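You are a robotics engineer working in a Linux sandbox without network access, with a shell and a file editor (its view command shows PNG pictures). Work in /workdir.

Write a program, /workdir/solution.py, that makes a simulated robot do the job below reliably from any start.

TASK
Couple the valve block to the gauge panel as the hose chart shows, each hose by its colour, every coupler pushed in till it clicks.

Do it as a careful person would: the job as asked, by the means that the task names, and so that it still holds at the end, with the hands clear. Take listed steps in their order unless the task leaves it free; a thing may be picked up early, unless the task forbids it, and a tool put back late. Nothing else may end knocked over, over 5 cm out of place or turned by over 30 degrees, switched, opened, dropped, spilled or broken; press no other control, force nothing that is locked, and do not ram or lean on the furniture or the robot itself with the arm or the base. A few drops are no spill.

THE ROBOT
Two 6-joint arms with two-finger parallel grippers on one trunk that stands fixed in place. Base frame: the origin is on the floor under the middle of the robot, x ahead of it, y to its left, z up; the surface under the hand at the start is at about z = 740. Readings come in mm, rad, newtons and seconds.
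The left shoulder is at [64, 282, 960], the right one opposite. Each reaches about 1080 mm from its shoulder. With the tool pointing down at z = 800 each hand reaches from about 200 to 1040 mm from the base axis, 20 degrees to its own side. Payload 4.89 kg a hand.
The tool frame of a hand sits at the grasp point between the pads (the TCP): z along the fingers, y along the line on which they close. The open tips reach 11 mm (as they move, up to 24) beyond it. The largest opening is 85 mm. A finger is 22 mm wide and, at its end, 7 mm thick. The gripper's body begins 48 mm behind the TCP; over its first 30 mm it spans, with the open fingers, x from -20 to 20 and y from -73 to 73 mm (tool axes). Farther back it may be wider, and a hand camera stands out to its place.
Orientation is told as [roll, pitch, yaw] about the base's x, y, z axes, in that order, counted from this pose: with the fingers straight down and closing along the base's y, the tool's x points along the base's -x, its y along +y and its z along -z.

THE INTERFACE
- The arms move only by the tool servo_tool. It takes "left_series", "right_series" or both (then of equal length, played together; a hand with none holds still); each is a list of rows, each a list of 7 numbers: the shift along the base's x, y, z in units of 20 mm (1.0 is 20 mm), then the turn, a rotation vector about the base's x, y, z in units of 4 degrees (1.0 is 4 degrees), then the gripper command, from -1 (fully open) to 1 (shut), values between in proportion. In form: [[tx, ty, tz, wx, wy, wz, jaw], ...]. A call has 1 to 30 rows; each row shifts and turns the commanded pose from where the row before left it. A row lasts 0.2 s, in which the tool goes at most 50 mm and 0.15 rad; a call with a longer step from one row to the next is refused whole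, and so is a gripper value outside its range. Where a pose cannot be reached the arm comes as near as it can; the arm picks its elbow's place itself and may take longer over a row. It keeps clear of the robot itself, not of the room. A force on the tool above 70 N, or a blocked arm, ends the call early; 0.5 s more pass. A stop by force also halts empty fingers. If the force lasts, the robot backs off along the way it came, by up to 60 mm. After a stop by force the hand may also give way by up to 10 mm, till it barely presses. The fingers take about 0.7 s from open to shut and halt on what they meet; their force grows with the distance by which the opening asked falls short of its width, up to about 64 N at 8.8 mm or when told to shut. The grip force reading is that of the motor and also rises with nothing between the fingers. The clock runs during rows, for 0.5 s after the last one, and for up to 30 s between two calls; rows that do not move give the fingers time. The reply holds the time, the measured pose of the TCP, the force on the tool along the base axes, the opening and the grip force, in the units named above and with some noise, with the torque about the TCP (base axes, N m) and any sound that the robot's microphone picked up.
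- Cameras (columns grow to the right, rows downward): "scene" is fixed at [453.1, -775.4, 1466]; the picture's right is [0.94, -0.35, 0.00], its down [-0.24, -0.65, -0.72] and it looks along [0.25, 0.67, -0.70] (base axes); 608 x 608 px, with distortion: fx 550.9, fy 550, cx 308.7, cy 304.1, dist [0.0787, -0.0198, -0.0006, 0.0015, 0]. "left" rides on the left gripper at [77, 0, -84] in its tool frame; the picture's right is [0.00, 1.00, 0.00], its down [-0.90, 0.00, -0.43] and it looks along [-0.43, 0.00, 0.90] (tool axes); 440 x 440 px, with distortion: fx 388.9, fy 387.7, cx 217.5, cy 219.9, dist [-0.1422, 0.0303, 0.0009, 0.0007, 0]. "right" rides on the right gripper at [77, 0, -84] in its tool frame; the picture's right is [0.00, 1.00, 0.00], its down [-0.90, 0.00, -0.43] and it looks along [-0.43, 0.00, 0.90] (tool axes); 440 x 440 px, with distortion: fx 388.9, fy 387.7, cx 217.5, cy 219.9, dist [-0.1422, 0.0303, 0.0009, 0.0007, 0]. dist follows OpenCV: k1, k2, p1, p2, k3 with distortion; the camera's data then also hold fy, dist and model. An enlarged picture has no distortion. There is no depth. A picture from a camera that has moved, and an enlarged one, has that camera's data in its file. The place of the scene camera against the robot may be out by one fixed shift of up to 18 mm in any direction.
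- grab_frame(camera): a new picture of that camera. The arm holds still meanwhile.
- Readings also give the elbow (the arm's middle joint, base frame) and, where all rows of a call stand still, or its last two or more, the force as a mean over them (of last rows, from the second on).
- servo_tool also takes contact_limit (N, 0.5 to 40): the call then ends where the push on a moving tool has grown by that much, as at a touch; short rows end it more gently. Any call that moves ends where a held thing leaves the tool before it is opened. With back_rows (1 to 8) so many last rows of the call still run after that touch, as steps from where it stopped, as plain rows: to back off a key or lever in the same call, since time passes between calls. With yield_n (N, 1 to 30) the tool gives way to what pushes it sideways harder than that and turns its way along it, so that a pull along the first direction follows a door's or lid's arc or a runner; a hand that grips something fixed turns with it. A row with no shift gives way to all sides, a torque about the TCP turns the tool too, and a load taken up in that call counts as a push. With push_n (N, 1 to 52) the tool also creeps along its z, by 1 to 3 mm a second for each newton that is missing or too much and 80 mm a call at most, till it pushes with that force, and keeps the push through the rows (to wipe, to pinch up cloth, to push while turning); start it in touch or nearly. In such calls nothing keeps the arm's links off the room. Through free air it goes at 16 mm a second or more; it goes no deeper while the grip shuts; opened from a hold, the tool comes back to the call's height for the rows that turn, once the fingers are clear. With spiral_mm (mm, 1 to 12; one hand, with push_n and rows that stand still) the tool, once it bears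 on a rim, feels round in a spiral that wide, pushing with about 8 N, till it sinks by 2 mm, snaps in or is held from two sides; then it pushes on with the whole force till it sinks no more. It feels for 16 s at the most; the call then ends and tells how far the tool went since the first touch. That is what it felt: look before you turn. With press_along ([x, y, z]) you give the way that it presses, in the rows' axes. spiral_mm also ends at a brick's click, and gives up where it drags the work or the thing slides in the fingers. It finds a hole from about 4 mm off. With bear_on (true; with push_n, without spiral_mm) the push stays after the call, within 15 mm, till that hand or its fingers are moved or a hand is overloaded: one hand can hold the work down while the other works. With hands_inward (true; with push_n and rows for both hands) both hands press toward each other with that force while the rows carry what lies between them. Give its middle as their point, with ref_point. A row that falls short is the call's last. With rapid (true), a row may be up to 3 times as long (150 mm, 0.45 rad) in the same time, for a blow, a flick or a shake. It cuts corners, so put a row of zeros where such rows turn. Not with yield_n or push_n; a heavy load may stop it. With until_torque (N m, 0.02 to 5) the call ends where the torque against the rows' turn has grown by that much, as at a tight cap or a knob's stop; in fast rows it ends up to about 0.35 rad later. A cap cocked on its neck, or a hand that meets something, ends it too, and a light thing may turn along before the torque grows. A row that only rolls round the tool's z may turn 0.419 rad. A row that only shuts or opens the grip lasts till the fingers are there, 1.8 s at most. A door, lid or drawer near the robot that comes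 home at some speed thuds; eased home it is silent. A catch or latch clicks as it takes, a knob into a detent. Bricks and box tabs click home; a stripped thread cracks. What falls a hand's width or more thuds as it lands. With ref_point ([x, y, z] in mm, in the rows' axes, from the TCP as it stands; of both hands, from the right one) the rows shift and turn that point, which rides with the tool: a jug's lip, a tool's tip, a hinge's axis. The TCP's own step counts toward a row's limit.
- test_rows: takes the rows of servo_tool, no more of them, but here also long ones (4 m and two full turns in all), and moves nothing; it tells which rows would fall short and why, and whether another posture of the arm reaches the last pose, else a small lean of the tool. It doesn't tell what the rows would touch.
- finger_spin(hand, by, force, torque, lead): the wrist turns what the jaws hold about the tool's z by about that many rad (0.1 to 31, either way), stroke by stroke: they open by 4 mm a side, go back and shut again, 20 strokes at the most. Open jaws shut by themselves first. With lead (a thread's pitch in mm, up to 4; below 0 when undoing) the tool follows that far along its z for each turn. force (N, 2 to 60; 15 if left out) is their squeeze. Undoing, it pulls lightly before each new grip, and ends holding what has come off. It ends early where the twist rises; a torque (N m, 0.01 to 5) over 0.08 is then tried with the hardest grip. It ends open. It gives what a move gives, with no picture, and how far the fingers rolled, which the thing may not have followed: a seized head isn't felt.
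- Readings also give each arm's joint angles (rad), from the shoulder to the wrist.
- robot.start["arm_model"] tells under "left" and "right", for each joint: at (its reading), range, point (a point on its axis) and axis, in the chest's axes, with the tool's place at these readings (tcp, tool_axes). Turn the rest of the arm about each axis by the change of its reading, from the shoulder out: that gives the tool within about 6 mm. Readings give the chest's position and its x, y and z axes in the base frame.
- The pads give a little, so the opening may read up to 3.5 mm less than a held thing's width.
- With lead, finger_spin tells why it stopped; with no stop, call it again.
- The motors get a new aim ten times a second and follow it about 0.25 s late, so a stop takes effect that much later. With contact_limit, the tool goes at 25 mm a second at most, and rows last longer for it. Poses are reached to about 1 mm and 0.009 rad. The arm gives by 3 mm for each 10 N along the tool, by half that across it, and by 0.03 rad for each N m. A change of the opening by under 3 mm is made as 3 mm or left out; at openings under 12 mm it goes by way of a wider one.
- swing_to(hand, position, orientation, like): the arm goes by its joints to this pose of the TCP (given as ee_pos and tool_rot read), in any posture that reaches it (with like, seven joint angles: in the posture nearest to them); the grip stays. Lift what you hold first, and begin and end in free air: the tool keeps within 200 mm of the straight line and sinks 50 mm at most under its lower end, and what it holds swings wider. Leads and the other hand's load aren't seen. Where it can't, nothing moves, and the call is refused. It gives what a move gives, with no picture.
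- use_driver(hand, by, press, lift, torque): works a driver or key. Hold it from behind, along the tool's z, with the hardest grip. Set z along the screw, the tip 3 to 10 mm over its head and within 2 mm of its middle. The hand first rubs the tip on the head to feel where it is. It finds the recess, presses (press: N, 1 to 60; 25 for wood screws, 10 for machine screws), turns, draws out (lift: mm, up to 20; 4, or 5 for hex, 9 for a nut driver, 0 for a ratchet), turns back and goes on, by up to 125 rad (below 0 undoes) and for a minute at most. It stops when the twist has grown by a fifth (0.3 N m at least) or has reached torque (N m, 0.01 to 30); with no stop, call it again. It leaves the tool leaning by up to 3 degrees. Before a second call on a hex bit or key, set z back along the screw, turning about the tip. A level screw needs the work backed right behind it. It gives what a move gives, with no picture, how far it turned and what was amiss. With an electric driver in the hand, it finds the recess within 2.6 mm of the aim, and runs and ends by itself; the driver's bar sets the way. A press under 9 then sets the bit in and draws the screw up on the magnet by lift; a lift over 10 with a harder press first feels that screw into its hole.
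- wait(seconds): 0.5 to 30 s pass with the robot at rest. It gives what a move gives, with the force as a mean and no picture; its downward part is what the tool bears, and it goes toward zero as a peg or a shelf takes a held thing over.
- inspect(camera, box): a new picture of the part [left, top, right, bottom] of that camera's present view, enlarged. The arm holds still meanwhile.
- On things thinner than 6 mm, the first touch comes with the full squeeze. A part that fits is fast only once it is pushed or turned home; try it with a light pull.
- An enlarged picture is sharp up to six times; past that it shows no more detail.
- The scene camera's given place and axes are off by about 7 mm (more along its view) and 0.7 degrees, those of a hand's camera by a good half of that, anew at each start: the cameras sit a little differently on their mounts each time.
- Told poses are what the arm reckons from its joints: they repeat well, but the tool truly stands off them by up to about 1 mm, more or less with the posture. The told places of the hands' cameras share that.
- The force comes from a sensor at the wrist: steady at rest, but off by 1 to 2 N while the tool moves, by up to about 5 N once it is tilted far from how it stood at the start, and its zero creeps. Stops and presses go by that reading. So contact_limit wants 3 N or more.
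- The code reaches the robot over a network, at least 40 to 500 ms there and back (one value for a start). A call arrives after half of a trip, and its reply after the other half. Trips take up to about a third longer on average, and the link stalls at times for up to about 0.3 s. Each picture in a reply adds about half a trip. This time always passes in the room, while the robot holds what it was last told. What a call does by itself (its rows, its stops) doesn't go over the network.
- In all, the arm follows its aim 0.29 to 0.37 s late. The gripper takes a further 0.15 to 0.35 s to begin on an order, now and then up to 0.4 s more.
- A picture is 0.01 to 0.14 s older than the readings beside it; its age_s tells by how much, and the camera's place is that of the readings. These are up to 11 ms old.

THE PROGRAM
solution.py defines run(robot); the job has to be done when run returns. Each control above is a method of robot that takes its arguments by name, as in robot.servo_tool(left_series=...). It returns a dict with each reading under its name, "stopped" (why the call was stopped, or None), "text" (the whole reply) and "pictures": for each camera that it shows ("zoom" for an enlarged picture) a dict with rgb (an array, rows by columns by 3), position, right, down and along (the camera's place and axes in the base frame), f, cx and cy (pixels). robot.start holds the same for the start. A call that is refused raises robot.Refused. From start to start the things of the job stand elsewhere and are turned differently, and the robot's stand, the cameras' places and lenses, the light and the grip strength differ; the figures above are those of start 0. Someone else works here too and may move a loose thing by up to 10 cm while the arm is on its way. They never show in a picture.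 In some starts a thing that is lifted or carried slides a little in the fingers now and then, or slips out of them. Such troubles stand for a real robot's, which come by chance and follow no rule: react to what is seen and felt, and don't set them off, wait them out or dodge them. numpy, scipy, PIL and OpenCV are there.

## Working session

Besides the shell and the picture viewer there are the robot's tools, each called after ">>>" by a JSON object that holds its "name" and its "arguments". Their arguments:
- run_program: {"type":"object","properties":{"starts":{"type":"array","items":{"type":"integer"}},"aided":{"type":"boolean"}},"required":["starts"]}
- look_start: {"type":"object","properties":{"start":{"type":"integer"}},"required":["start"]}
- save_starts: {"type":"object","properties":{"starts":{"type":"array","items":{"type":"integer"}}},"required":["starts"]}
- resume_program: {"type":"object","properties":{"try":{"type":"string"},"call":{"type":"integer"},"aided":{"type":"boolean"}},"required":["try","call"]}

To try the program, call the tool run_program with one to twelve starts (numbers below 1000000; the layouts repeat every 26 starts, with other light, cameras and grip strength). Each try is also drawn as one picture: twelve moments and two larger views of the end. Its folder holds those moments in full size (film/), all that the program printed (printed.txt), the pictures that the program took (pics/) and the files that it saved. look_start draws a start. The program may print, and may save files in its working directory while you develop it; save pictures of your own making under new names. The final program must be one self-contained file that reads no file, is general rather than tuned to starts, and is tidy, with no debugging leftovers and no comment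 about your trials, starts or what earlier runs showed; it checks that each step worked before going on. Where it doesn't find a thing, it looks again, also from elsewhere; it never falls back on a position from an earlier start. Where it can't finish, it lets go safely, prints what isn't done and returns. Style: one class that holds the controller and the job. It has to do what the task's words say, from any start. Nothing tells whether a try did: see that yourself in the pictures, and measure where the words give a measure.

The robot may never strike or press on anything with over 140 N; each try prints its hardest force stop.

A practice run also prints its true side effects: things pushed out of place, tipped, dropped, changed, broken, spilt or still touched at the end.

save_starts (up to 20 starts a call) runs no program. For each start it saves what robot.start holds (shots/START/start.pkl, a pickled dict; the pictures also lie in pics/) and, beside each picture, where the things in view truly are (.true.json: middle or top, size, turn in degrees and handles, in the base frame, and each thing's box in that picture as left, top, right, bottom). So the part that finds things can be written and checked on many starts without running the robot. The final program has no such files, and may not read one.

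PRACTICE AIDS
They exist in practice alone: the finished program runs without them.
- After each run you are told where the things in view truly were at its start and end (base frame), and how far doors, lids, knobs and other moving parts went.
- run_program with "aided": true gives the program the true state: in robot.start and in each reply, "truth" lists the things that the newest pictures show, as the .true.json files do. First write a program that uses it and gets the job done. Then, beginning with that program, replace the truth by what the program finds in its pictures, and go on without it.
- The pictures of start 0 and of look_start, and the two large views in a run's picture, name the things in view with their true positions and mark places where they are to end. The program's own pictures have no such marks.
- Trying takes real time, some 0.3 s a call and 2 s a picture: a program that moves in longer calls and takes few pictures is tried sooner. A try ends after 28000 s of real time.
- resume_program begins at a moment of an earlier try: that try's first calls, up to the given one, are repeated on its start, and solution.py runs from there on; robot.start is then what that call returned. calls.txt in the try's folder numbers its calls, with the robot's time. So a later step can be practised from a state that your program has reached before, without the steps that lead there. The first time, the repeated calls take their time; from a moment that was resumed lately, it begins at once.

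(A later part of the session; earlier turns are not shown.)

```bash
cd /workdir && wc -l core.py && sed -n 1,420p core.py
```

```text
1575 core.py
"""Couple the valve block to the gauge panel as the hose chart shows.

Lengths are in mm, angles in degrees, forces in N.  A hand's attitude is a yaw about the
vertical, a pitch that swings the fingers toward the side of the hand camera, and seldom a roll.
"""
import itertools
from collections import Counter

import cv2
import numpy as np
from scipy.ndimage import map_coordinates, minimum_filter1d
from scipy.optimize import least_squares
from scipy.spatial.transform import Rotation

HANDS = ("left", "right")
OTHER, SIDE = {"left": "right", "right": "left"}, {"left": 1, "right": -1}
UP = np.array([0.0, 0.0, 1.0])

# Hue range of each hose colour; black is told by its darkness.
HUES = {"red": (-25, 12), "orange": (12, 35), "yellow": (35, 70), "green": (85, 170), "blue": (195, 255)}
COLOURS = (*HUES, "black")
BLACK = COLOURS.index("black")

# The rig, from the middle of the valve ports at bench level: x away from the robot, y to its left.
PORT_NAMES = ("PTABRL", "123456")
VALVE, GAUGE = 0, 1
ROW_X, ROW_PITCH, ROW_TOP = (0.0, 138.0), (46.0, 54.0), (42.0, 34.0)
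LABEL_SIZE, LABEL_X, PORT_RISE = 26.5, -29.0, 14.0
BENCH_X, BENCH_Y = (-165.0, 520.0), 640.0
# Fixed things as x from, x to, half width, height at the front, height at the back.
VALVE_BLOCK = ((-46, 20, 138, 42, 42), (-11, 11, 126, 56, 56), (-30, 2, 166, 32, 32))
GAUGE_PANEL = ((90, 160, 162, 34, 34), (127, 149, 146, 48, 48), (160, 262, 162, 40, 100), (188, 232, 192, 32, 32))
CHART, BACK_WALL = ((275, 520, 400, 10, 420),), ((520, 900, 900, 500, 500),)
FIXTURES = VALVE_BLOCK + GAUGE_PANEL + CHART + BACK_WALL
CHART_FACE = ((280, 520, 420, 0, 280),)
LOOPS = ((-30, 170, 150, 250, 250),)    # where the coupled hoses stand
LITTER = ((*BENCH_X, BENCH_Y, 30, 30),)  # where the loose ones lie

# A hose has a coupler at each end: steel nose, coloured sleeve, steel ferrule.
NOSE, SLEEVE, FERRULE, RADIUS = 13.0, 28.0, 15.0, 8.0
HANG = 460.0                            # how far below the hand the other end of a hoisted hose hangs
SPAN = 220.0                            # how far apart two hands carry the ends of a hose
HOISTED, CARRIED = 620.0, 310.0         # heights of a hand that hoists a hose, and of one over the coupled hoses
HIGHEST = 760.0                         # height of a hand whose hanging hose clears everything on the bench

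# Cells of a bench map hold the number of a colour, or one of these.
BARE, UNSEEN = -1, -2

# Points of a hand in its tool frame.
CAMERA, CAMERA_TILT = np.array([77.0, 0.0, -84.0]), 25.5
HEEL = np.array([-11.0, 0.0, 24.0])     # fingertip corner that touches the bench
TOE = np.array([11.0, 0.0, 24.0])       # fingertip corner that pushes a standing coupler home
GRIP = np.array([-6.5, 0.0, 18.6])      # point between the pads that lies on a held coupler's axis
GRIP_BEHIND = 4.5                       # how far that point is behind the middle of the sleeve
LEAN = 57.0                             # how far a hand leans back over a hose that it is free to take as it likes
LEAST_LEAN = (20.0, 50.0)               # the lean that it needs for a valve port and for a gauge port
TWISTS = (-20.0, -70.0, 40.0)           # yaws of the left hand in its tries to present the hanging end of a hose
# A coupler may take a hose down with it, and then does not click.  Each try at a port therefore comes down on
# another line (ahead and to the left of the port), and may push harder.
DETOURS = ((0, 0), (20, 16), (20, -16), (-20, -16), (-20, 16), (26, 0))
PUSHES = (39.0, 41.0, 46.0, 52.0)
OPEN, AJAR, NARROW = 85.0, 28.0, 21.0
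STIFFNESS = 2.0                         # N for each mm that a pushing hand is held back


class Trouble(Exception):
    """A step did not work out."""


class HoseJob:
    """Controller of the two arms and the job of coupling the hoses."""

    def __init__(self, robot):
        self.robot = robot
        self.state = dict(robot.start)
        self.sounds = []
        self.opening = dict.fromkeys(HANDS, OPEN)
        self.mount = {hand: np.zeros(6) for hand in HANDS}
        self.tint = {hand: np.ones(3) for hand in HANDS}
        self.arms = {hand: self.measure_arm(hand) for hand in HANDS}
        self.rig = {}
        self.origin = np.array([720.0, 0.0, 740.0])
        self.rig_axes = np.eye(3)
        self.outline = self.hull_points(AJAR)
        self.chart = {}         # colour -> its gauge port and its valve port
        self.side = {}          # colour -> 1 if the hose lies on the left, -1 on the right
        self.standing = {}      # port -> colour of the coupler that stands in it
        self.clicked = set()
        self.balks = Counter()  # port -> how often a coupler would not go into it
        self.blocked = set()    # ports that are to be cleared before the next try
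        self.awkward = []       # places where a coupler could not be taken
        # What each hand holds: the coupler's colour, the hand's lean against it, its nose in the tool frame,
        # whether the grip is still trusted, and how often the hose has been hoisted by it.
        self.held = dict.fromkeys(HANDS)
        self.parked = set()
        self.busy = "right"     # the hand that moved last
        self.snagged = set()    # hands that may have a hose hooked on them

    # ------------------------------------------------------------------ geometry

    @staticmethod
    def turn(axis, angle):
        return Rotation.from_euler(axis, angle, degrees=True).as_matrix()

    @staticmethod
    def attitude(yaw, pitch, roll=0.0):
        """Tool axes as columns."""
        angles = np.radians([yaw, pitch, roll])
        (cy, cp, cr), (sy, sp, sr) = np.cos(angles), np.sin(angles)
        return np.array([[cy, -sy * cr, sy * sr], [sy, cy * cr, -cy * sr], [0, sr, cr]]) @ [[-cp, 0, -sp], [0, 1, 0], [sp, 0, -cp]]

    @staticmethod
    def wrap(angle):
        return (angle + 180.0) % 360.0 - 180.0

    def to_base(self, points):
        return np.asarray(points, float) @ self.rig_axes.T + self.origin

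    def to_rig(self, points):
        return (np.asarray(points, float) - self.origin) @ self.rig_axes

    @staticmethod
    def label_place(row, column):
        return np.array([ROW_X[row] + LABEL_X, (2.5 - column) * ROW_PITCH[row], ROW_TOP[row]])

    def port_place(self, port, hand=None):
        """Middle of a port's mouth; with a hand, as that arm reckons it."""
        local = self.label_place(*port) + [-LABEL_X, 0.0, PORT_RISE]
        if hand is None:
            return self.to_base(local)
        return self.rig[hand][:3] + self.turn("z", self.rig[hand][3]) @ local

    # ------------------------------------------------------------------ reach and clearance

    def measure_arm(self, hand):
        model = self.state["arm_model"][hand]
        points = np.array(model["point"]) + self.state["chest position"]
        across = np.array(model["axis"][1])
        planar = points - np.outer(points @ across, across)
        hand_link = np.linalg.norm(points[6] - points[5] - (points[6] - points[5]) @ np.array(model["axis"][6])
                                   * np.array(model["axis"][6]))
        wrist = points[5] + np.array(model["axis"][5]) * ((points[6] - points[5]) @ np.array(model["axis"][5]))
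        return {"base": points[0], "offset": (points[5] - points[0]) @ across, "link": hand_link,
                "tool": np.linalg.norm(np.array(model["tcp"]) + self.state["chest position"] - wrist),
                "span": np.linalg.norm(planar[3] - planar[1]) + np.linalg.norm(planar[4] - planar[3])}

    def heading(self, hand, place):
        away = np.asarray(place) - self.arms[hand]["base"]
        return np.degrees(np.arctan2(away[1], away[0]))

    def unwind(self, hand, place, yaw):
        """The turn of that yaw which the wrist can take at this place."""
        heading = self.heading(hand, place)
        return heading + self.wrap(yaw - heading)

    def posture(self, hand, place, axes):
        """Spare reach of the arm, twist of its last joint, and the places of its two wrist housings."""
        arm = self.arms[hand]
        wrist = place - arm["tool"] * axes[:, 2]
        away = wrist - arm["base"]
        swing = np.arctan2(away[1], away[0]) - np.arcsin(arm["offset"] / max(np.hypot(*away[:2]), 200.0))
        ahead = np.array([np.cos(swing), np.sin(swing), 0.0])
        x, y, z = axes[:, 2]
        link = np.array([-z * ahead[0], -z * ahead[1], x * ahead[0] + y * ahead[1]])
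        link /= max(np.linalg.norm(link), 1e-6)
        joint = wrist - arm["link"] * link
        spare = arm["span"] - np.hypot((joint - arm["base"]) @ ahead, joint[2] - arm["base"][2])
        twist = np.degrees(np.arctan2(link @ axes[:, 1], -link @ axes[:, 0]))
        return spare, twist, np.array([wrist, joint])

    def reaches(self, hand, place, *angles, margin=16.0):
        spare, twist, _ = self.posture(hand, place, self.attitude(*angles))
        return spare > margin and abs(twist) < 160.0 and abs(self.wrap(angles[0] - self.heading(hand, place))) < 160.0

    @staticmethod
    def hand_parts(opening):
        """Corners of the convex parts of a hand, in its tool frame: fingers first."""
        inner = opening / 2
        tip = 24.0 - 13.0 * (opening / OPEN) ** 2.5
        parts = []
        for side in (-1, 1):
            pad = itertools.product((-11, 11), (inner, inner + 7), (tip, tip - 38))
            back = itertools.product((-11, 11), (inner + 7, inner + 12), (tip - 6, tip - 38))
            link = [*itertools.product((-15, 15), (inner + 2, inner + 32), (tip - 42,)),
                    *itertools.product((-19, 19), (10, 66 + opening / 12), (-62, -82))]
            parts += [np.array(list(part), float) * [1, side, 1] for part in (pad, back, link)]
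        ring = [(39 * np.cos(a), 39 * np.sin(a)) for a in np.arange(8) * np.pi / 4]
        parts.append(np.array([(x, y, z) for x, y in ring for z in (-100, -150, -200)]))
        parts.append(np.array(list(itertools.product((-54, -30), (-20, 20), (-84, -120))), float))
        parts.append(np.array([(x, y, z) for x, z in ((65, -97), (88, -83), (98, -104), (76, -115))
                               for y in (-15, 15)], float))
        return parts

    def hull_points(self, opening):
        """Points that outline a hand."""
        points = [(a + b) / 2 for part in self.hand_parts(opening)
                  for a, b in itertools.combinations_with_replacement(part, 2)]
        return np.unique(np.round(points), axis=0)

    def gap_to(self, fixtures, points):
        """Distance of each point from these fixtures and from the standing couplers."""
        x, y, z = self.to_rig(points).T
        gap = np.full(len(x), 1e3)
        for x0, x1, half, front, back in fixtures:
            top = np.interp(x, (x0, x1), (front, back))
            slope = np.hypot(1.0, (back - front) / (x1 - x0))
            outside = np.stack([np.maximum(x0 - x, x - x1), np.abs(y) - half, (z - top) / slope])
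            gap = np.minimum(gap, np.linalg.norm(np.maximum(outside, 0), axis=0) + np.minimum(outside.max(0), 0))
        for port in self.standing:
            px, py, pz = self.to_rig(self.port_place(port))
            gap = np.minimum(gap, np.maximum(np.hypot(x - px, y - py) - RADIUS, z - pz - SLEEVE - FERRULE - 5))
        return gap

    def clearance(self, hand, place, *angles, fixtures=FIXTURES):
        axes = self.attitude(*angles)
        housings = self.posture(hand, place, axes)[2]
        return min(self.gap_to(fixtures, place + self.outline @ axes.T).min(), self.gap_to(fixtures, housings).min() - 70.0)

    def hands_by_distance(self, place):
        return sorted(HANDS, key=lambda hand: np.linalg.norm(place - self.arms[hand]["base"]))

    # ------------------------------------------------------------------ arm control

    def note(self, reply):
        self.state.update(reply)
        if reply.get("heard"):
            self.sounds.append(str(reply["heard"]))
        return reply

    def pose(self, hand):
        axes = Rotation.from_euler("xyz", self.state[hand + "_tool_rot"]).as_matrix() @ self.attitude(0, 0)
        return np.array(self.state[hand + "_ee_pos"], float), axes

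    def angles(self, hand):
        place, axes = self.pose(hand)
        yaw = np.degrees(np.arctan2(-axes[0, 1], axes[1, 1]))
        return self.unwind(hand, place, yaw), np.degrees(np.arctan2(axes[2, 0], -axes[2, 2]))

    def point(self, hand, local):
        place, axes = self.pose(hand)
        return place + axes @ local

    def force(self, hand):
        return np.array(self.state[hand + "_ft_force"], float)

    def row(self, hand, shift=(0, 0, 0), turn=(0, 0, 0)):
        jaw = float(np.clip(1 - 2 * self.opening[hand] / OPEN, -1, 1))
        return [float(v) / 20 for v in shift] + [float(np.degrees(v)) / 4 for v in turn] + [jaw]

    def play(self, series, **options):
        """Run the rows given for each hand; tells whether they all ran."""
        count = max(len(rows) for rows in series.values())
        series = {hand: rows + [self.row(hand)] * (count - len(rows)) for hand, rows in series.items()}
        for first in range(0, count, 30):
            part = {hand + "_series": rows[first:first + 30] for hand, rows in series.items()}
            reply = self.note(self.robot.servo_tool(**part, **options))
            if reply["stopped"] or "out of reach" in reply["text"]:
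                return False
        return True

    def rows_through(self, hand, poses, speed, least=1):
        """Rows through poses (place, yaw, pitch and maybe roll), drawn in toward the arm's base where they are too far."""
        place, axes = self.pose(hand)
        last = np.r_[place, self.angles(hand), np.degrees(np.arcsin(axes[2, 1]))]
        rows = []
        for goal, yaw, *tilts in poses:
            goal = np.r_[goal, self.unwind(hand, goal, yaw), tilts, 0.0][:6]
            change = goal - last
            count = max(least, int(np.ceil(max(np.linalg.norm(change[:3]) / speed, np.linalg.norm(change[3:]) / 7.5))))
            for step in range(1, count + 1):
                now = last + change * step / count
                next_place, next_axes = now[:3], self.attitude(*now[3:])
                for _ in range(4):
                    lack = 6.0 - self.posture(hand, next_place, next_axes)[0]
                    inward = (self.arms[hand]["base"] - next_place) * [1, 1, 0]
                    next_place = next_place + max(lack, 0.0) * inward / np.linalg.norm(inward)
                turn = Rotation.from_matrix(next_axes @ axes.T).as_rotvec()
                parts = int(np.ceil(max(np.linalg.norm(next_place - place) / 49, np.linalg.norm(turn) / 0.148, 0.1)))
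                rows += [self.row(hand, (next_place - place) / parts, turn / parts)] * parts
                place, axes = next_place, next_axes
            last = goal
        return rows

    def follow(self, hand, poses, speed=45.0, rest=0, **options):
        return self.play({hand: self.rows_through(hand, poses, speed) + [self.row(hand)] * rest}, **options)

    def go(self, hand, place, yaw, pitch, **options):
        return self.follow(hand, [(place, yaw, pitch)], **options)

    def shift(self, hand, by, speed=10.0, rest=0, **options):
        """Move the commanded place, whatever the tool is bearing on."""
        count = max(1, int(np.ceil(np.linalg.norm(by) / speed)))
        return self.play({hand: [self.row(hand, np.asarray(by) / count)] * count + [self.row(hand)] * rest}, **options)

    def pause(self, seconds):
        self.note(self.robot.wait(seconds=seconds))

    def set_jaws(self, hand, opening):
        self.opening[hand] = opening
        self.play({hand: [self.row(hand)]})
        return self.state[hand + "_width"]

    def at_height(self, place, height):
        return np.r_[place[:2], self.origin[2] + height]

    def move(self, hand, poses, speed=45.0, rest=0, **options):
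        self.drive({hand: self.rows_through(hand, poses, speed) + [self.row(hand)] * rest}, **options)

    def move_together(self, poses):
        """Take each of these hands to its pose, all in step."""
        count = max(len(self.rows_through(hand, [pose], 22.0)) for hand, pose in poses.items())
        self.drive({hand: self.rows_through(hand, [pose], 22.0, count) for hand, pose in poses.items()})

    def drive(self, series, **options):
        """Run rows that should meet nothing; gently, once a hand has been held up."""
        if self.snagged.intersection(series):
            options.setdefault("contact_limit", 18.0)
        if not self.play(series, **options):
            self.snagged.update(hand for hand in series if not self.held[hand] or self.holds_sleeve(hand))
            raise Trouble(f"the {' and the '.join(series)} arm could not go on")

    def rise(self, hand, height):
        """Go straight up; among the hoses with care, stepping aside where one catches on the hand."""
        place, angles = self.pose(hand)[0], self.angles(hand)
        _, y, z = self.to_rig(place)
        if z > height - 25.0:
            return
        if abs(y) > 330.0 or not (self.standing or self.held[hand]):
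            return self.move(hand, [(self.at_height(place, height), *angles)])
        for aside in ((0, 0, 0), (70, 0, 0), (-70, 0, 0), (0, 90, 0), (0, -90, 0)):
            foot = place + self.turn("z", angles[0]) @ aside
            if any(aside):
                here = self.pose(hand)[0]
                slack = max(self.to_rig(here)[2] - 90.0, z)
                self.follow(hand, [(self.at_height(spot, slack), *angles) for spot in (here, foot)], contact_limit=12.0)
            if self.go(hand, self.at_height(foot, height), *angles, contact_limit=12.0):
                return
            self.snagged.add(hand)
            if not self.state["stopped"]:
                break
        raise Trouble(f"the {hand} hand is caught")

    def travel(self, hand, place, yaw, pitch):
        """Take an empty hand to a pose by way of the free air over the bench and the hoses."""
        self.take_over(hand)
        start, height = self.pose(hand)[0], 340.0 if self.standing else 200.0
        near = np.linalg.norm(place - start) < 160.0 and np.hypot(*self.wrap(np.subtract(self.angles(hand), (yaw, pitch)))) < 60.0
        if near and self.to_rig([start, place])[:, 2].min() > 150.0:
            return self.move(hand, [(place, yaw, pitch)])
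        self.rise(hand, height)
        self.move(hand, [(self.at_height(place, max(height, self.to_rig(place)[2])), yaw, pitch), (place, yaw, pitch)])

    def park(self, hand):
        if hand not in self.parked:
            self.rise(hand, 340.0)
            self.move(hand, [(np.array([480.0, SIDE[hand] * 560.0, self.origin[2] + 340.0]), 0.0, 0.0)])
            self.parked.add(hand)
            self.snagged.discard(hand)

    def take_over(self, hand):
        """Get the other arm out of the way, unless it holds a hose."""
        if not self.held[OTHER[hand]]:
            self.park(OTHER[hand])
        self.parked.discard(hand)
        self.busy = hand

    # ------------------------------------------------------------------ cameras

    def picture(self, hand, around=None, span=90.0):
        """A picture of a hand camera; around a place, an enlarged one about span wide."""
        if around is None:
            shot = self.note(self.robot.grab_frame(camera=hand))["pictures"][hand]
        else:
            whole = around[0]
            middle = self.project(whole, around[1])[0]
            half = np.clip(span / 2 * whole["K"][0, 0] / np.linalg.norm(around[1] - whole["origin"]), 40, 200)
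            middle = np.clip(middle, half, whole["rgb"].shape[0] - half)
            box = [int(v) for v in np.r_[middle - half, middle + half]]
            shot = self.note(self.robot.inspect(camera=hand, box=box))["pictures"]["zoom"]
        view = {"hand": hand, "rgb": shot["rgb"].astype(np.float32), "tool": self.pose(hand),
                "opening": self.state[hand + "_width"], "lens": np.array(shot.get("dist", np.zeros(5)), float),
                "K": np.array([[shot["f"], 0, shot["cx"]], [0, shot.get("fy", shot["f"]), shot["cy"]], [0, 0, 1.0]]),
                "told": (np.array(shot["position"], float), np.array([shot["right"], shot["down"], shot["along"]]))}
        return self.mounted(view, self.mount[hand])

    @staticmethod
    def mounted(view, mount):
        """The view with its camera's place and axes corrected for the way it sits on its mount."""
        origin, axes = view["told"]
        axes = Rotation.from_rotvec(mount[3:], degrees=True).as_matrix() @ axes
        return {**view, "origin": origin - mount[:3] @ axes, "axes": axes}

    @staticmethod
    def project(view, points):
        local = (np.reshape(points, (-1, 3)) - view["origin"]) @ view["axes"].T
        x, y = np.clip(local[:, :2] / np.maximum(local[:, 2:], 1.0), -1.5, 1.5).T
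        k1, k2, p1, p2, k3 = view["lens"]
        r2 = x * x + y * y
        scale = 1 + r2 * (k1 + r2 * (k2 + r2 * k3))
        bent = np.c_[x * scale + 2 * p1 * x * y + p2 * (r2 + 2 * x * x), y * scale + p1 * (r2 + 2 * y * y) + 2 * p2 * x * y]
        return bent * np.diag(view["K"])[:2] + view["K"][:2, 2]

    @staticmethod
    def straighten(view, pixels):
        """Pixels as directions in the camera's axes, with a depth of one."""
        flat = cv2.undistortPointsIter(np.asarray(pixels, float).reshape(-1, 1, 2), view["K"], view["lens"],
                                       None, None, (cv2.TERM_CRITERIA_COUNT, 20, 0)).reshape(-1, 2)
        return np.c_[flat, np.ones(len(flat))]

    @staticmethod
    def on_level(view, directions, level):
        rays = directions @ view["axes"]
        return view["origin"] + rays * ((level - view["origin"][2]) / np.minimum(rays[:, 2], -1e-3))[:, None]

    def vantage(self, hand, target, distance, yaw, pitch=CAMERA_TILT, aside=0.0):
        """A pose in reach that has the camera look at the target, as near to this attitude as may be."""
        heading = self.heading(hand, target)
        off = self.wrap(yaw - heading)
        for cut, share in sorted(itertools.product(range(0, 65, 5), (1.0, 0.75, 0.5, 0.25, 0.0)),
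                                 key=lambda c: c[0] + 0.2 * abs(off) * (1 - c[1])):
```

```bash
cd /workdir && sed -n 420,800p core.py
```

```text
                                 key=lambda c: c[0] + 0.2 * abs(off) * (1 - c[1])):
            axes = self.attitude(heading + off * share, pitch - cut)
            sight = self.attitude(heading + off * share, pitch - cut - CAMERA_TILT)[:, 2]
            place = target - distance * sight - axes @ CAMERA + aside * axes[:, 1]
            place[2] = max(place[2], self.origin[2] + 170.0)
            if pitch - cut > -45 and self.reaches(hand, place, heading + off * share, pitch - cut):
                return place, heading + off * share, pitch - cut
        return None

    def look(self, hand, target, distance, yaw, pitch=CAMERA_TILT, aside=0.0):
        pose = self.vantage(hand, target, distance, yaw, pitch, aside)
        if pose is None:
            return None
        self.opening[hand] = OPEN
        self.travel(hand, *pose)
        return self.picture(hand)

    def unhidden(self, view):
        """Pixels that the hand's own fingers leave free."""
        free = np.ones(view["rgb"].shape[:2], np.uint8)
        place, axes = view["tool"]
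        for part in self.hand_parts(view["opening"])[:6]:
            corners = self.project(view, place + part @ axes.T)
            cv2.fillConvexPoly(free, cv2.convexHull(np.round(corners).astype(np.int32)), 0)
        size = int(view["K"][0, 0] / 40) | 1
        return cv2.erode(free, np.ones((size, size), np.uint8)) > 0

    def facing(self, view, fixtures, margin=3.0):
        """Pixels whose line of sight meets one of these fixtures."""
        size = len(view["rgb"])
        grid = np.mgrid[:size:2, :size:2][::-1]
        rays = self.straighten(view, grid.reshape(2, -1).T) @ view["axes"] @ self.rig_axes
        hit = np.zeros(len(rays), bool)
        for x0, x1, half, front, back in fixtures:
            slope = (back - front) / (x1 - x0)
            normals = np.array([(-1, 0, 0), (1, 0, 0), (0, -1, 0), (0, 1, 0), (0, 0, -1), (-slope, 0, 1)])
            room = np.array([-x0, x1, half, half, 0, front - slope * x0]) + margin - normals @ self.to_rig(view["origin"])
            rate = rays @ normals.T + 1e-9
            hit |= np.where(rate < 0, room / rate, 0).max(1) < np.where(rate > 0, room / rate, np.inf).min(1)
        return hit.reshape(grid.shape[1:]).repeat(2, 0).repeat(2, 1)[:size, :size]

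    def sample(self, view, image, points, outside):
        """Values of an image at the pixels where a view shows these points."""
        u, v = np.round(self.project(view, points)).astype(int).T
        inside = (np.minimum(u, v) >= 0) & (np.maximum(u, v) < len(image))
        return np.where(inside, image[v * inside, u * inside], outside).reshape(np.shape(points)[:-1])

    def paint(self, view, distance, darkness=0.47):
        """For things at about this distance: each pixel's hose colour or BARE, and its light.

        The light is the logarithm of the whiteness against the bench around: high on steel, low on any sleeve.
        """
        scale = view["K"][0, 0] / distance
        rgb = cv2.GaussianBlur(view["rgb"], (0, 0), max(0.6, 0.3 * scale)) / self.tint[view["hand"]].astype(np.float32)
        hue, saturation, value = cv2.split(cv2.cvtColor(rgb / 255, cv2.COLOR_RGB2HSV))
        hue, white = np.where(hue > 300, hue - 360, hue), rgb.min(2) / 255
        small = cv2.resize(white, None, fx=0.25, fy=0.25, interpolation=cv2.INTER_AREA)
        ground = cv2.resize(cv2.morphologyEx(small, cv2.MORPH_CLOSE, self.disc(11 * scale)), value.shape[::-1])
        painted = np.full(value.shape, BARE, np.int8)
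        painted[(value < darkness * ground) & (saturation < 0.3)] = BLACK
        for number, (low, high) in enumerate(HUES.values()):
            painted[(hue >= low) & (hue < high) & (saturation > 0.3) & (saturation * value > 0.045)] = number
        return painted, np.log(np.clip(white / np.maximum(ground, 0.004), 0.15, 1.27))

    def pixels_of(self, view, colour, distance):
        """The pixels of a view that may show a hose of this colour, at about this distance."""
        painted, light = self.paint(view, distance)
        return self.with_colour(painted, light, colour) & self.unhidden(view)

    @staticmethod
    def with_colour(painted, light, colour):
        return (painted == COLOURS.index(colour)) | ((colour == "black") & (painted == BARE) & (light < np.log(0.63)))

    @staticmethod
    def disc(width):
        return cv2.getStructuringElement(cv2.MORPH_ELLIPSE, (int(width) | 1, int(width) | 1))

    # ------------------------------------------------------------------ finding the rig

    def find_labels(self, view):
        """Corners of the white port labels in a view, as directions."""
        white = cv2.GaussianBlur(view["rgb"].min(2), (0, 0), 0.7)
        bright = (white > 0.6 * np.percentile(white, 90)).astype(np.uint8)
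        labels = []
        for contour in cv2.findContours(bright, cv2.RETR_LIST, cv2.CHAIN_APPROX_NONE)[0]:
            if cv2.contourArea(contour, True) > -120:
                continue
            hull = cv2.convexHull(contour)
            quad = cv2.approxPolyDP(hull, 0.04 * cv2.arcLength(hull, True), True).reshape(-1, 2).astype(float)
            if len(quad) != 4 or quad.min() < 5 or quad.max() > len(white) - 6:
                continue
            flat = self.on_level(view, self.straighten(view, quad), self.origin[2] + np.mean(ROW_TOP))
            if np.abs(np.linalg.norm(flat - np.roll(flat, 1, 0), axis=1) - LABEL_SIZE).max() > 6:
                continue
            edges = [self.fit_edge(view, white, quad[i], quad[(i + 1) % 4], quad.mean(0)) for i in range(4)]
            if all(edge is not None for edge in edges):
                corners = np.cross(np.roll(edges, 1, 0), edges)
                labels.append(corners / corners[:, 2:])
        return labels

    def fit_edge(self, view, white, start, end, inside):
        """The straight edge of a label between two rough corners, as a line in the camera's axes."""
        normal = np.array([end[1] - start[1], start[0] - end[0]]) / np.linalg.norm(end - start)
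        normal *= np.sign(normal @ (start - inside))
        steps = np.arange(-1.5, 4.01, 0.25)
        feet = start + np.linspace(0.15, 0.85, 12)[:, None] * (end - start)
        probes = feet[:, None] + steps[:, None] * normal
        fall = -np.diff(map_coordinates(white, [probes[..., 1], probes[..., 0]], order=3), axis=1)
        if fall.max(1).min() <= 0:
            return None
        fall = np.maximum(fall - 0.5 * fall.max(1, keepdims=True), 0)
        points = self.straighten(view, feet + (fall @ (steps[1:] - 0.125) / fall.sum(1))[:, None] * normal)[:, :2]
        _, spread, directions = np.linalg.svd(points - points.mean(0))
        if spread[1] / np.sqrt(len(points)) * view["K"][0, 0] > 0.3:
            return None
        return np.r_[directions[1], -directions[1] @ points.mean(0)]

    def name_labels(self, view, labels):
        """Match labels to the rig's pattern: pairs of port and corners, and the rig's place and yaw."""
        ports = list(itertools.product((VALVE, GAUGE), range(6)))
        pattern = np.array([self.label_place(*port) for port in ports])
        seen = np.array([self.on_level(view, corners, self.origin[2] + np.mean(ROW_TOP)).mean(0) for corners in labels])
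        best, best_score = ([], None), 0.0
        for yaw in range(-12, 13, 2):
            turned = pattern @ self.turn("z", yaw).T
            for centre, anchor in itertools.product(seen, turned):
                miss = np.linalg.norm((seen[:, None] - (turned + centre - anchor))[..., :2], axis=2)
                score = np.maximum(1 - (miss.min(1) / 11) ** 2, 0).sum()
                if score > best_score:
                    pairs = [(ports[m.argmin()], corners) for m, corners in zip(miss, labels) if m.min() < 11]
                    best, best_score = (pairs, np.r_[(centre - anchor)[:2], self.origin[2], yaw]), score
        return best

    def find_rig(self):
        """Find the two blocks roughly, by their labels."""
        for y, x in itertools.product((0.0, -150.0, 150.0, -300.0, 300.0), (0.0, 100.0, -100.0)):
            hand = "right" if y <= 0 else "left"
            view = self.look(hand, np.array([760.0 + x, y - 30.0, self.origin[2]]), 440.0, 0.0, 5.0)
            pairs, rig = self.name_labels(view, self.find_labels(view)) if view else ([], None)
            if len(pairs) >= 8:
                self.origin, self.rig_axes = rig[:3], self.turn("z", rig[3])
                return
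        raise Trouble("the valve block and the gauge panel were not found")

    def calibrate(self, hand):
        """Fit the camera's mount and the rig's place to the labels, seen from several sides."""
        target = self.to_base([45.0, 0.0, 40.0])
        heading = self.heading(hand, target)
        sightings, views = [], 0
        for yaw, pitch, distance in ((0, 15, 320), (65, 10, 320), (65, -20, 280), (0, -25, 280), (-65, -20, 280),
                                     (-65, 10, 320), (-30, 0, 360), (30, 0, 360), (0, -10, 400)):
            if views >= 6:
                break
            view = self.look(hand, target, distance, heading + yaw, pitch)
            found = 0
            for corners in self.find_labels(view) if view else []:
                for port in itertools.product((VALVE, GAUGE), range(6)):
                    flat = self.to_rig(self.on_level(view, corners, self.origin[2] + ROW_TOP[port[0]]))
                    if np.linalg.norm(flat.mean(0) - self.label_place(*port)) < 20:
                        signs = np.sign(flat - flat.mean(0)) * [1, 1, 0]
                        sightings.append((view, corners, self.label_place(*port) + signs * LABEL_SIZE / 2))
                        found += 1
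            views += found >= 3
        if views < 4:
            raise Trouble(f"the {hand} camera saw too few labels")

        def misses(x):
            turn = self.turn("z", x[9])
            out = []
            for view, corners, model in sightings:
                view = self.mounted(view, x[:6])
                local = (model @ turn.T + x[6:9] - view["origin"]) @ view["axes"].T
                out.append((local[:, :2] / local[:, 2:] - corners[:, :2]).ravel() * view["K"][0, 0])
            return np.concatenate(out)

        yaw = np.degrees(np.arctan2(self.rig_axes[1, 0], self.rig_axes[0, 0]))
        fit = least_squares(misses, np.r_[np.zeros(6), self.origin, yaw], loss="cauchy", f_scale=0.6)
        if np.median(np.abs(fit.fun)) > 0.8:
            raise Trouble(f"the labels do not fit the {hand} camera's views")
        self.mount[hand], self.rig[hand] = fit.x[:6], fit.x[6:]
        rig = np.mean(list(self.rig.values()), axis=0)
        self.origin, self.rig_axes = rig[:3], self.turn("z", rig[3])
        self.tint[hand] = self.bench_tint([sighting[0] for sighting in sightings[::4]])

    def bench_tint(self, views):
        """The colour cast of a camera, from the grey bench in front of the valve block."""
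        spots = self.to_base(list(itertools.product(range(-150, -70, 10), range(-200, 201, 20), [0])))
        samples = []
        for view in views:
            u, v = np.round(self.project(view, spots)).astype(int).T
            inside = (np.minimum(u, v) >= 0) & (np.maximum(u, v) < len(view["rgb"]))
            samples.append(cv2.blur(view["rgb"], (5, 5))[v[inside], u[inside]])
        samples = np.concatenate(samples)
        return np.median(samples / samples.mean(1, keepdims=True), axis=0)

    # ------------------------------------------------------------------ reading the chart

    def read_chart(self):
        """Which two ports each colour joins, from the dots at the ends of the chart's lines."""
        for (distance, pitch), y in itertools.product(((540, -20), (620, -10), (460, -35)), (0, -130, 130)):
            view = self.look(HANDS[y < 0] if y else self.busy, self.to_base([400.0, y, 130.0]), distance, 0.0, pitch)
            rows = view and self.chart_rows(view, distance)
            if rows:
                self.chart = {colour: ((GAUGE, rows[0].index(colour)), (VALVE, rows[1].index(colour)))
                              for colour in COLOURS}
                return
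        raise Trouble("the hose chart could not be read")

    def chart_rows(self, view, distance):
        """The colours of the chart's upper and lower dots from left to right, or None."""
        on_chart, painted = self.unhidden(view) & self.facing(view, CHART_FACE), self.paint(view, distance, 0.6)[0]
        pixels = np.argwhere(on_chart & (painted != BARE))
        directions = self.straighten(view, pixels[:, ::-1])[:, :2]
        depths = {}
        for number, colour in enumerate(COLOURS):
            mask = (painted == number).astype(np.uint8)
            depth, pieces = cv2.distanceTransform(mask, cv2.DIST_L2, 5), cv2.connectedComponents(mask)[1]
            depths[colour] = cv2.GaussianBlur(depth * ~np.isin(pieces, pieces[depth > 10.0]), (0, 0), 1.0)[tuple(pixels.T)]
        dots = {}
        for colour in HUES:
            first = depths[colour].argmax()
            second = (depths[colour] * (np.abs(pixels[:, 0] - pixels[first, 0]) > 40)).argmax()
            dots[colour] = sorted((first, second), key=lambda dot: -pixels[dot, 0])
        rows = []
        for row in (0, 1):
            found = {colour: dots[colour][row] for colour in HUES}
            off = np.abs(np.polyval(np.polyfit(*directions[list(found.values())].T, 1), directions[:, 0]) - directions[:, 1])
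            found["black"] = (depths["black"] * (off < 0.01)).argmax()
            order = sorted(COLOURS, key=lambda colour: -directions[found[colour], 0])
            steps = -np.diff([directions[found[colour], 0] for colour in order])
            radii = [depths[colour][dot] for colour, dot in found.items()]
            if (off[list(found.values())].max() >= 0.01 or steps.min() < 0.65 * steps.max()
                    or min(radii) < max(0.55 * max(radii), 2.5)):
                return None
            rows.append(order)
        return rows

    # ------------------------------------------------------------------ finding couplers on the bench

    def top_view(self, view):
        """The painted view and its light as maps of the bench, one cell per mm."""
        painted, light = self.paint(view, view["origin"][2] - self.origin[2])
        painted = np.where(self.unhidden(view) & ~self.facing(view, FIXTURES), painted, UNSEEN)
        x, y = np.mgrid[BENCH_X[0]:BENCH_X[1], -BENCH_Y:BENCH_Y]
        points = self.to_base(np.dstack([x, y, np.full(x.shape, RADIUS)]))
        return self.sample(view, painted, points, UNSEEN), self.sample(view, light, points, 0.0)

    def survey(self, strips):
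        """Maps of the bench's colours and light, from views over these distances to the left of the rig."""
        plan = np.full((int(BENCH_X[1] - BENCH_X[0]), int(2 * BENCH_Y)), UNSEEN, np.int8)
        light, nearest = np.zeros(plan.shape), np.full(plan.shape, np.inf)
        for y in strips:
            view = self.look(HANDS[y < 0] if y else self.busy, self.to_base([20.0, y, 0.0]), 420.0, 0.0, 20.0)
            if view:
                (part, lit), off = self.top_view(view), np.abs(np.arange(-BENCH_Y, BENCH_Y) - y)
                better = (part != UNSEEN) & (off < nearest)
                plan, light, nearest = np.where(better, part, plan), np.where(better, lit, light), np.where(better, off, nearest)
        return plan, light

    @staticmethod
    def read_map(plan, points, outside=UNSEEN):
        """Cells of a bench map at points given in the rig's x and y."""
        cells = np.round(points[..., :2] - [BENCH_X[0], -BENCH_Y]).astype(int)
        inside = np.all((cells >= 0) & (cells < plan.shape), axis=-1)
        return np.where(inside, plan[cells[..., 0] * inside, cells[..., 1] * inside], outside)

    def cells_beside(self, plan, coupler, backward, across):
        """Cells of a bench map in a grid that is laid out from the middle of a coupler."""
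        grid = np.array(list(itertools.product(backward, across, [0.0])), float)
        return self.read_map(plan, self.to_rig(coupler["middle"] + grid @ self.turn("z", coupler["yaw"]).T))

    def crowding(self, plan, coupler):
        """The share of the room for the fingers that other things take up."""
        return np.mean(self.cells_beside(plan, coupler, range(-10, 25, 2), [*range(-22, -11, 2), *range(12, 23, 2)]) > BARE)

    def find_couplers(self, plan, light, colour):
        """Lying couplers of a colour on the bench maps, best first: middle of the sleeve, yaw, tilt and score."""
        own = self.with_colour(plan, light, colour)
        spots = np.argwhere(cv2.blur(own.astype(np.float32), (13, 13))[::2, ::2] > 0.6) * 2.0 + [BENCH_X[0], -BENCH_Y]
        spots = spots[(spots[:, 0] > BENCH_X[0] + 6) & (spots[:, 0] < CHART[0][0])]
        yaws = np.tile(np.arange(0, 360, 7.5), len(spots))
        spots = spots.repeat(48, 0)

        def patch(layer, backward, across):
            grid = np.array([complex(*cell) for cell in itertools.product(backward, across)])
            offsets = np.exp(1j * np.radians(yaws))[:, None] * grid
            return self.read_map(layer, spots[:, None] + np.dstack([offsets.real, offsets.imag]), 0)

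        likely = patch(own, (-8, 8), (0,)).any(1) & ~patch(own, (-21, 21), (0,)).all(1)
        spots, yaws = spots[likely], yaws[likely]
        along, across, core = range(-12, 13, 4), range(-6, 7, 3), (-2, 0, 2)
        body = patch(own, along, across).mean(1)
        hose, beyond = (np.max([patch(own, stretch, (side,)).mean(1) for side in (-3, 0, 3)], axis=0)
                        for stretch in (range(33, 43, 3), range(-40, -30, 3)))
        flanks = np.sort([(patch(light, along, (11 * side,)) - patch(light, along, (6 * side,))).mean(1)
                          for side in (-1, 1)], axis=0)
        score = (7.4 * body + 2.9 * hose - 5.2 * beyond + 0.9 * flanks[0] + 2.8 * flanks[1] - 13.5
                 + 8.4 * patch(light, (-18, -21, -24), core).max(1) + 3.6 * patch(light, (18, 21, 24), core).mean(1)
                 - 4.3 * patch(light, along, across).max(1))
        score[body < 0.65] = -np.inf
        found = []
        while score.size and score.max() > -2.5:
            best = score.argmax()
            found.append({"colour": colour, "middle": self.to_base([*spots[best], RADIUS]), "tilt": 0.0,
                          "yaw": self.wrap(yaws[best] + self.rig["right"][3]), "score": score[best]})
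            offsets = (spots - spots[best]) @ self.turn("z", yaws[best])[:2, :2]
            score[(np.abs(offsets[:, 0]) < 26) & (np.abs(offsets[:, 1]) < 13)] = -np.inf
        return found

    def nose_axis(self, coupler):
        return self.attitude(coupler["yaw"], coupler["tilt"])[:, 0]

    def sleeve_gap(self, view, directions, middle, axes):
        """How far directions of a view pass outside the outline of a sleeve, in mm."""
        ring = np.linspace(0, 2 * np.pi, 24, endpoint=False)
        rims = np.array([(end, RADIUS * np.cos(a), RADIUS * np.sin(a)) for end in (-SLEEVE / 2, SLEEVE / 2) for a in ring])
        local = (middle + rims @ axes.T - view["origin"]) @ view["axes"].T
        flat = local[:, :2] / local[:, 2:]
        outline = flat[cv2.convexHull(flat.astype(np.float32), returnPoints=False).ravel()]
        edges = np.roll(outline, -1, 0) - outline
        normals = edges[:, ::-1] * [1, -1] / np.linalg.norm(edges, axis=1, keepdims=True)
        return (directions[:, :2] @ normals.T - (outline * normals).sum(1)).max(1) * local[:, 2].mean()

    def sleeve_outline(self, view, coupler, distance):
        """Directions of a view that show an edge near the outline of a roughly placed sleeve."""
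        scale, pose = view["K"][0, 0] / distance, (coupler["middle"], self.attitude(coupler["yaw"], coupler["tilt"]))
        painted, light = self.paint(view, distance)
        if coupler["colour"] == "black":    # a shadow can be as dark as this sleeve, but it has no sharp edge
            slope = np.dstack([cv2.Sobel(light, cv2.CV_32F, *order) for order in ((1, 0), (0, 1))]) * scale / 8
            edges = cv2.Canny(*cv2.split((1000 * slope).astype(np.int16)), 130, 260, L2gradient=True)
            rows, columns = np.nonzero((edges > 0) & self.unhidden(view))
            pixels, slope = np.c_[columns, rows][::2], slope[rows, columns][::2]
            brighter = pixels + scale * slope / np.linalg.norm(slope, axis=1, keepdims=True)
        else:
            mask = ((painted == COLOURS.index(coupler["colour"])) & self.unhidden(view)).astype(np.uint8)
            for step, width in ((cv2.MORPH_CLOSE, 2.5), (cv2.MORPH_OPEN, 3.0)):
                mask = cv2.morphologyEx(mask, step, self.disc(width * scale))
            contours = cv2.findContours(mask, cv2.RETR_EXTERNAL, cv2.CHAIN_APPROX_NONE)[0]
            pixels, brighter = np.concatenate([np.zeros((0, 1, 2)), *contours])[::2], None
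        if len(pixels) == 0:
            return np.zeros((0, 3))
        directions = self.straighten(view, pixels)
        gap = self.sleeve_gap(view, directions, *pose)
        outward = True if brighter is None else self.sleeve_gap(view, self.straighten(view, brighter), *pose) > gap + 0.7
        return directions[(np.abs(gap) < 7) & outward]

    def fit_sleeve(self, sightings):
        """A coupler's pose from the outline of its sleeve, or None; a single view leaves height and tilt as they are.

        Each sighting is a view and the coupler as it was roughly placed for that view.
        """
        outlines = []
        for view, coupler in sightings:
            distance = np.linalg.norm(coupler["middle"] - view["origin"])
            directions, scale = self.sleeve_outline(view, coupler, distance), view["K"][0, 0] / distance
            if len(directions) < 16 * scale:
                return None
            outlines.append((view, directions, scale))
        rough = self.attitude(coupler["yaw"], coupler["tilt"])
        free = np.diag([1.0, 1.0, 1.0, 4.0, 4.0, 1.0])[[0, 1, 4, 5] if len(sightings) == 1 else slice(None)]

        def placed(change):
            *shift, tilt, slant, swell = change @ free
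            return coupler["middle"] + shift, rough @ Rotation.from_rotvec([0.0, tilt, slant], degrees=True).as_matrix(), swell

        def misses(change):
            middle, axes, swell = placed(change)
            gaps = [self.sleeve_gap(view, directions, middle, axes) - swell for view, directions, _ in outlines]
            return np.r_[np.concatenate(gaps), (change @ free)[3] / 30, 3 * swell]

        fits = []
        for aside, tolerance in ((0.0, 2.0), (-2.5, 1.0), (2.5, 1.0)):
            change = np.r_[aside * rough[:2, 1], np.zeros(len(free) - 2)]
            change = least_squares(misses, change, loss="cauchy", f_scale=tolerance, max_nfev=20).x
            fits.append(least_squares(misses, change, loss="cauchy", f_scale=0.4, max_nfev=20))
        fit = min(fits, key=lambda fit: fit.cost)
        middle, axes, swell = placed(fit.x)
        share = (np.abs(fit.fun) < 0.8).sum() / sum((SLEEVE + 2 * RADIUS) * scale for _, _, scale in outlines)
        if share < 0.6 or abs(swell) > 1.1:
            return None
        yaw, tilt = np.degrees([np.arctan2(-axes[1, 0], -axes[0, 0]), np.arcsin(axes[2, 0])])
```

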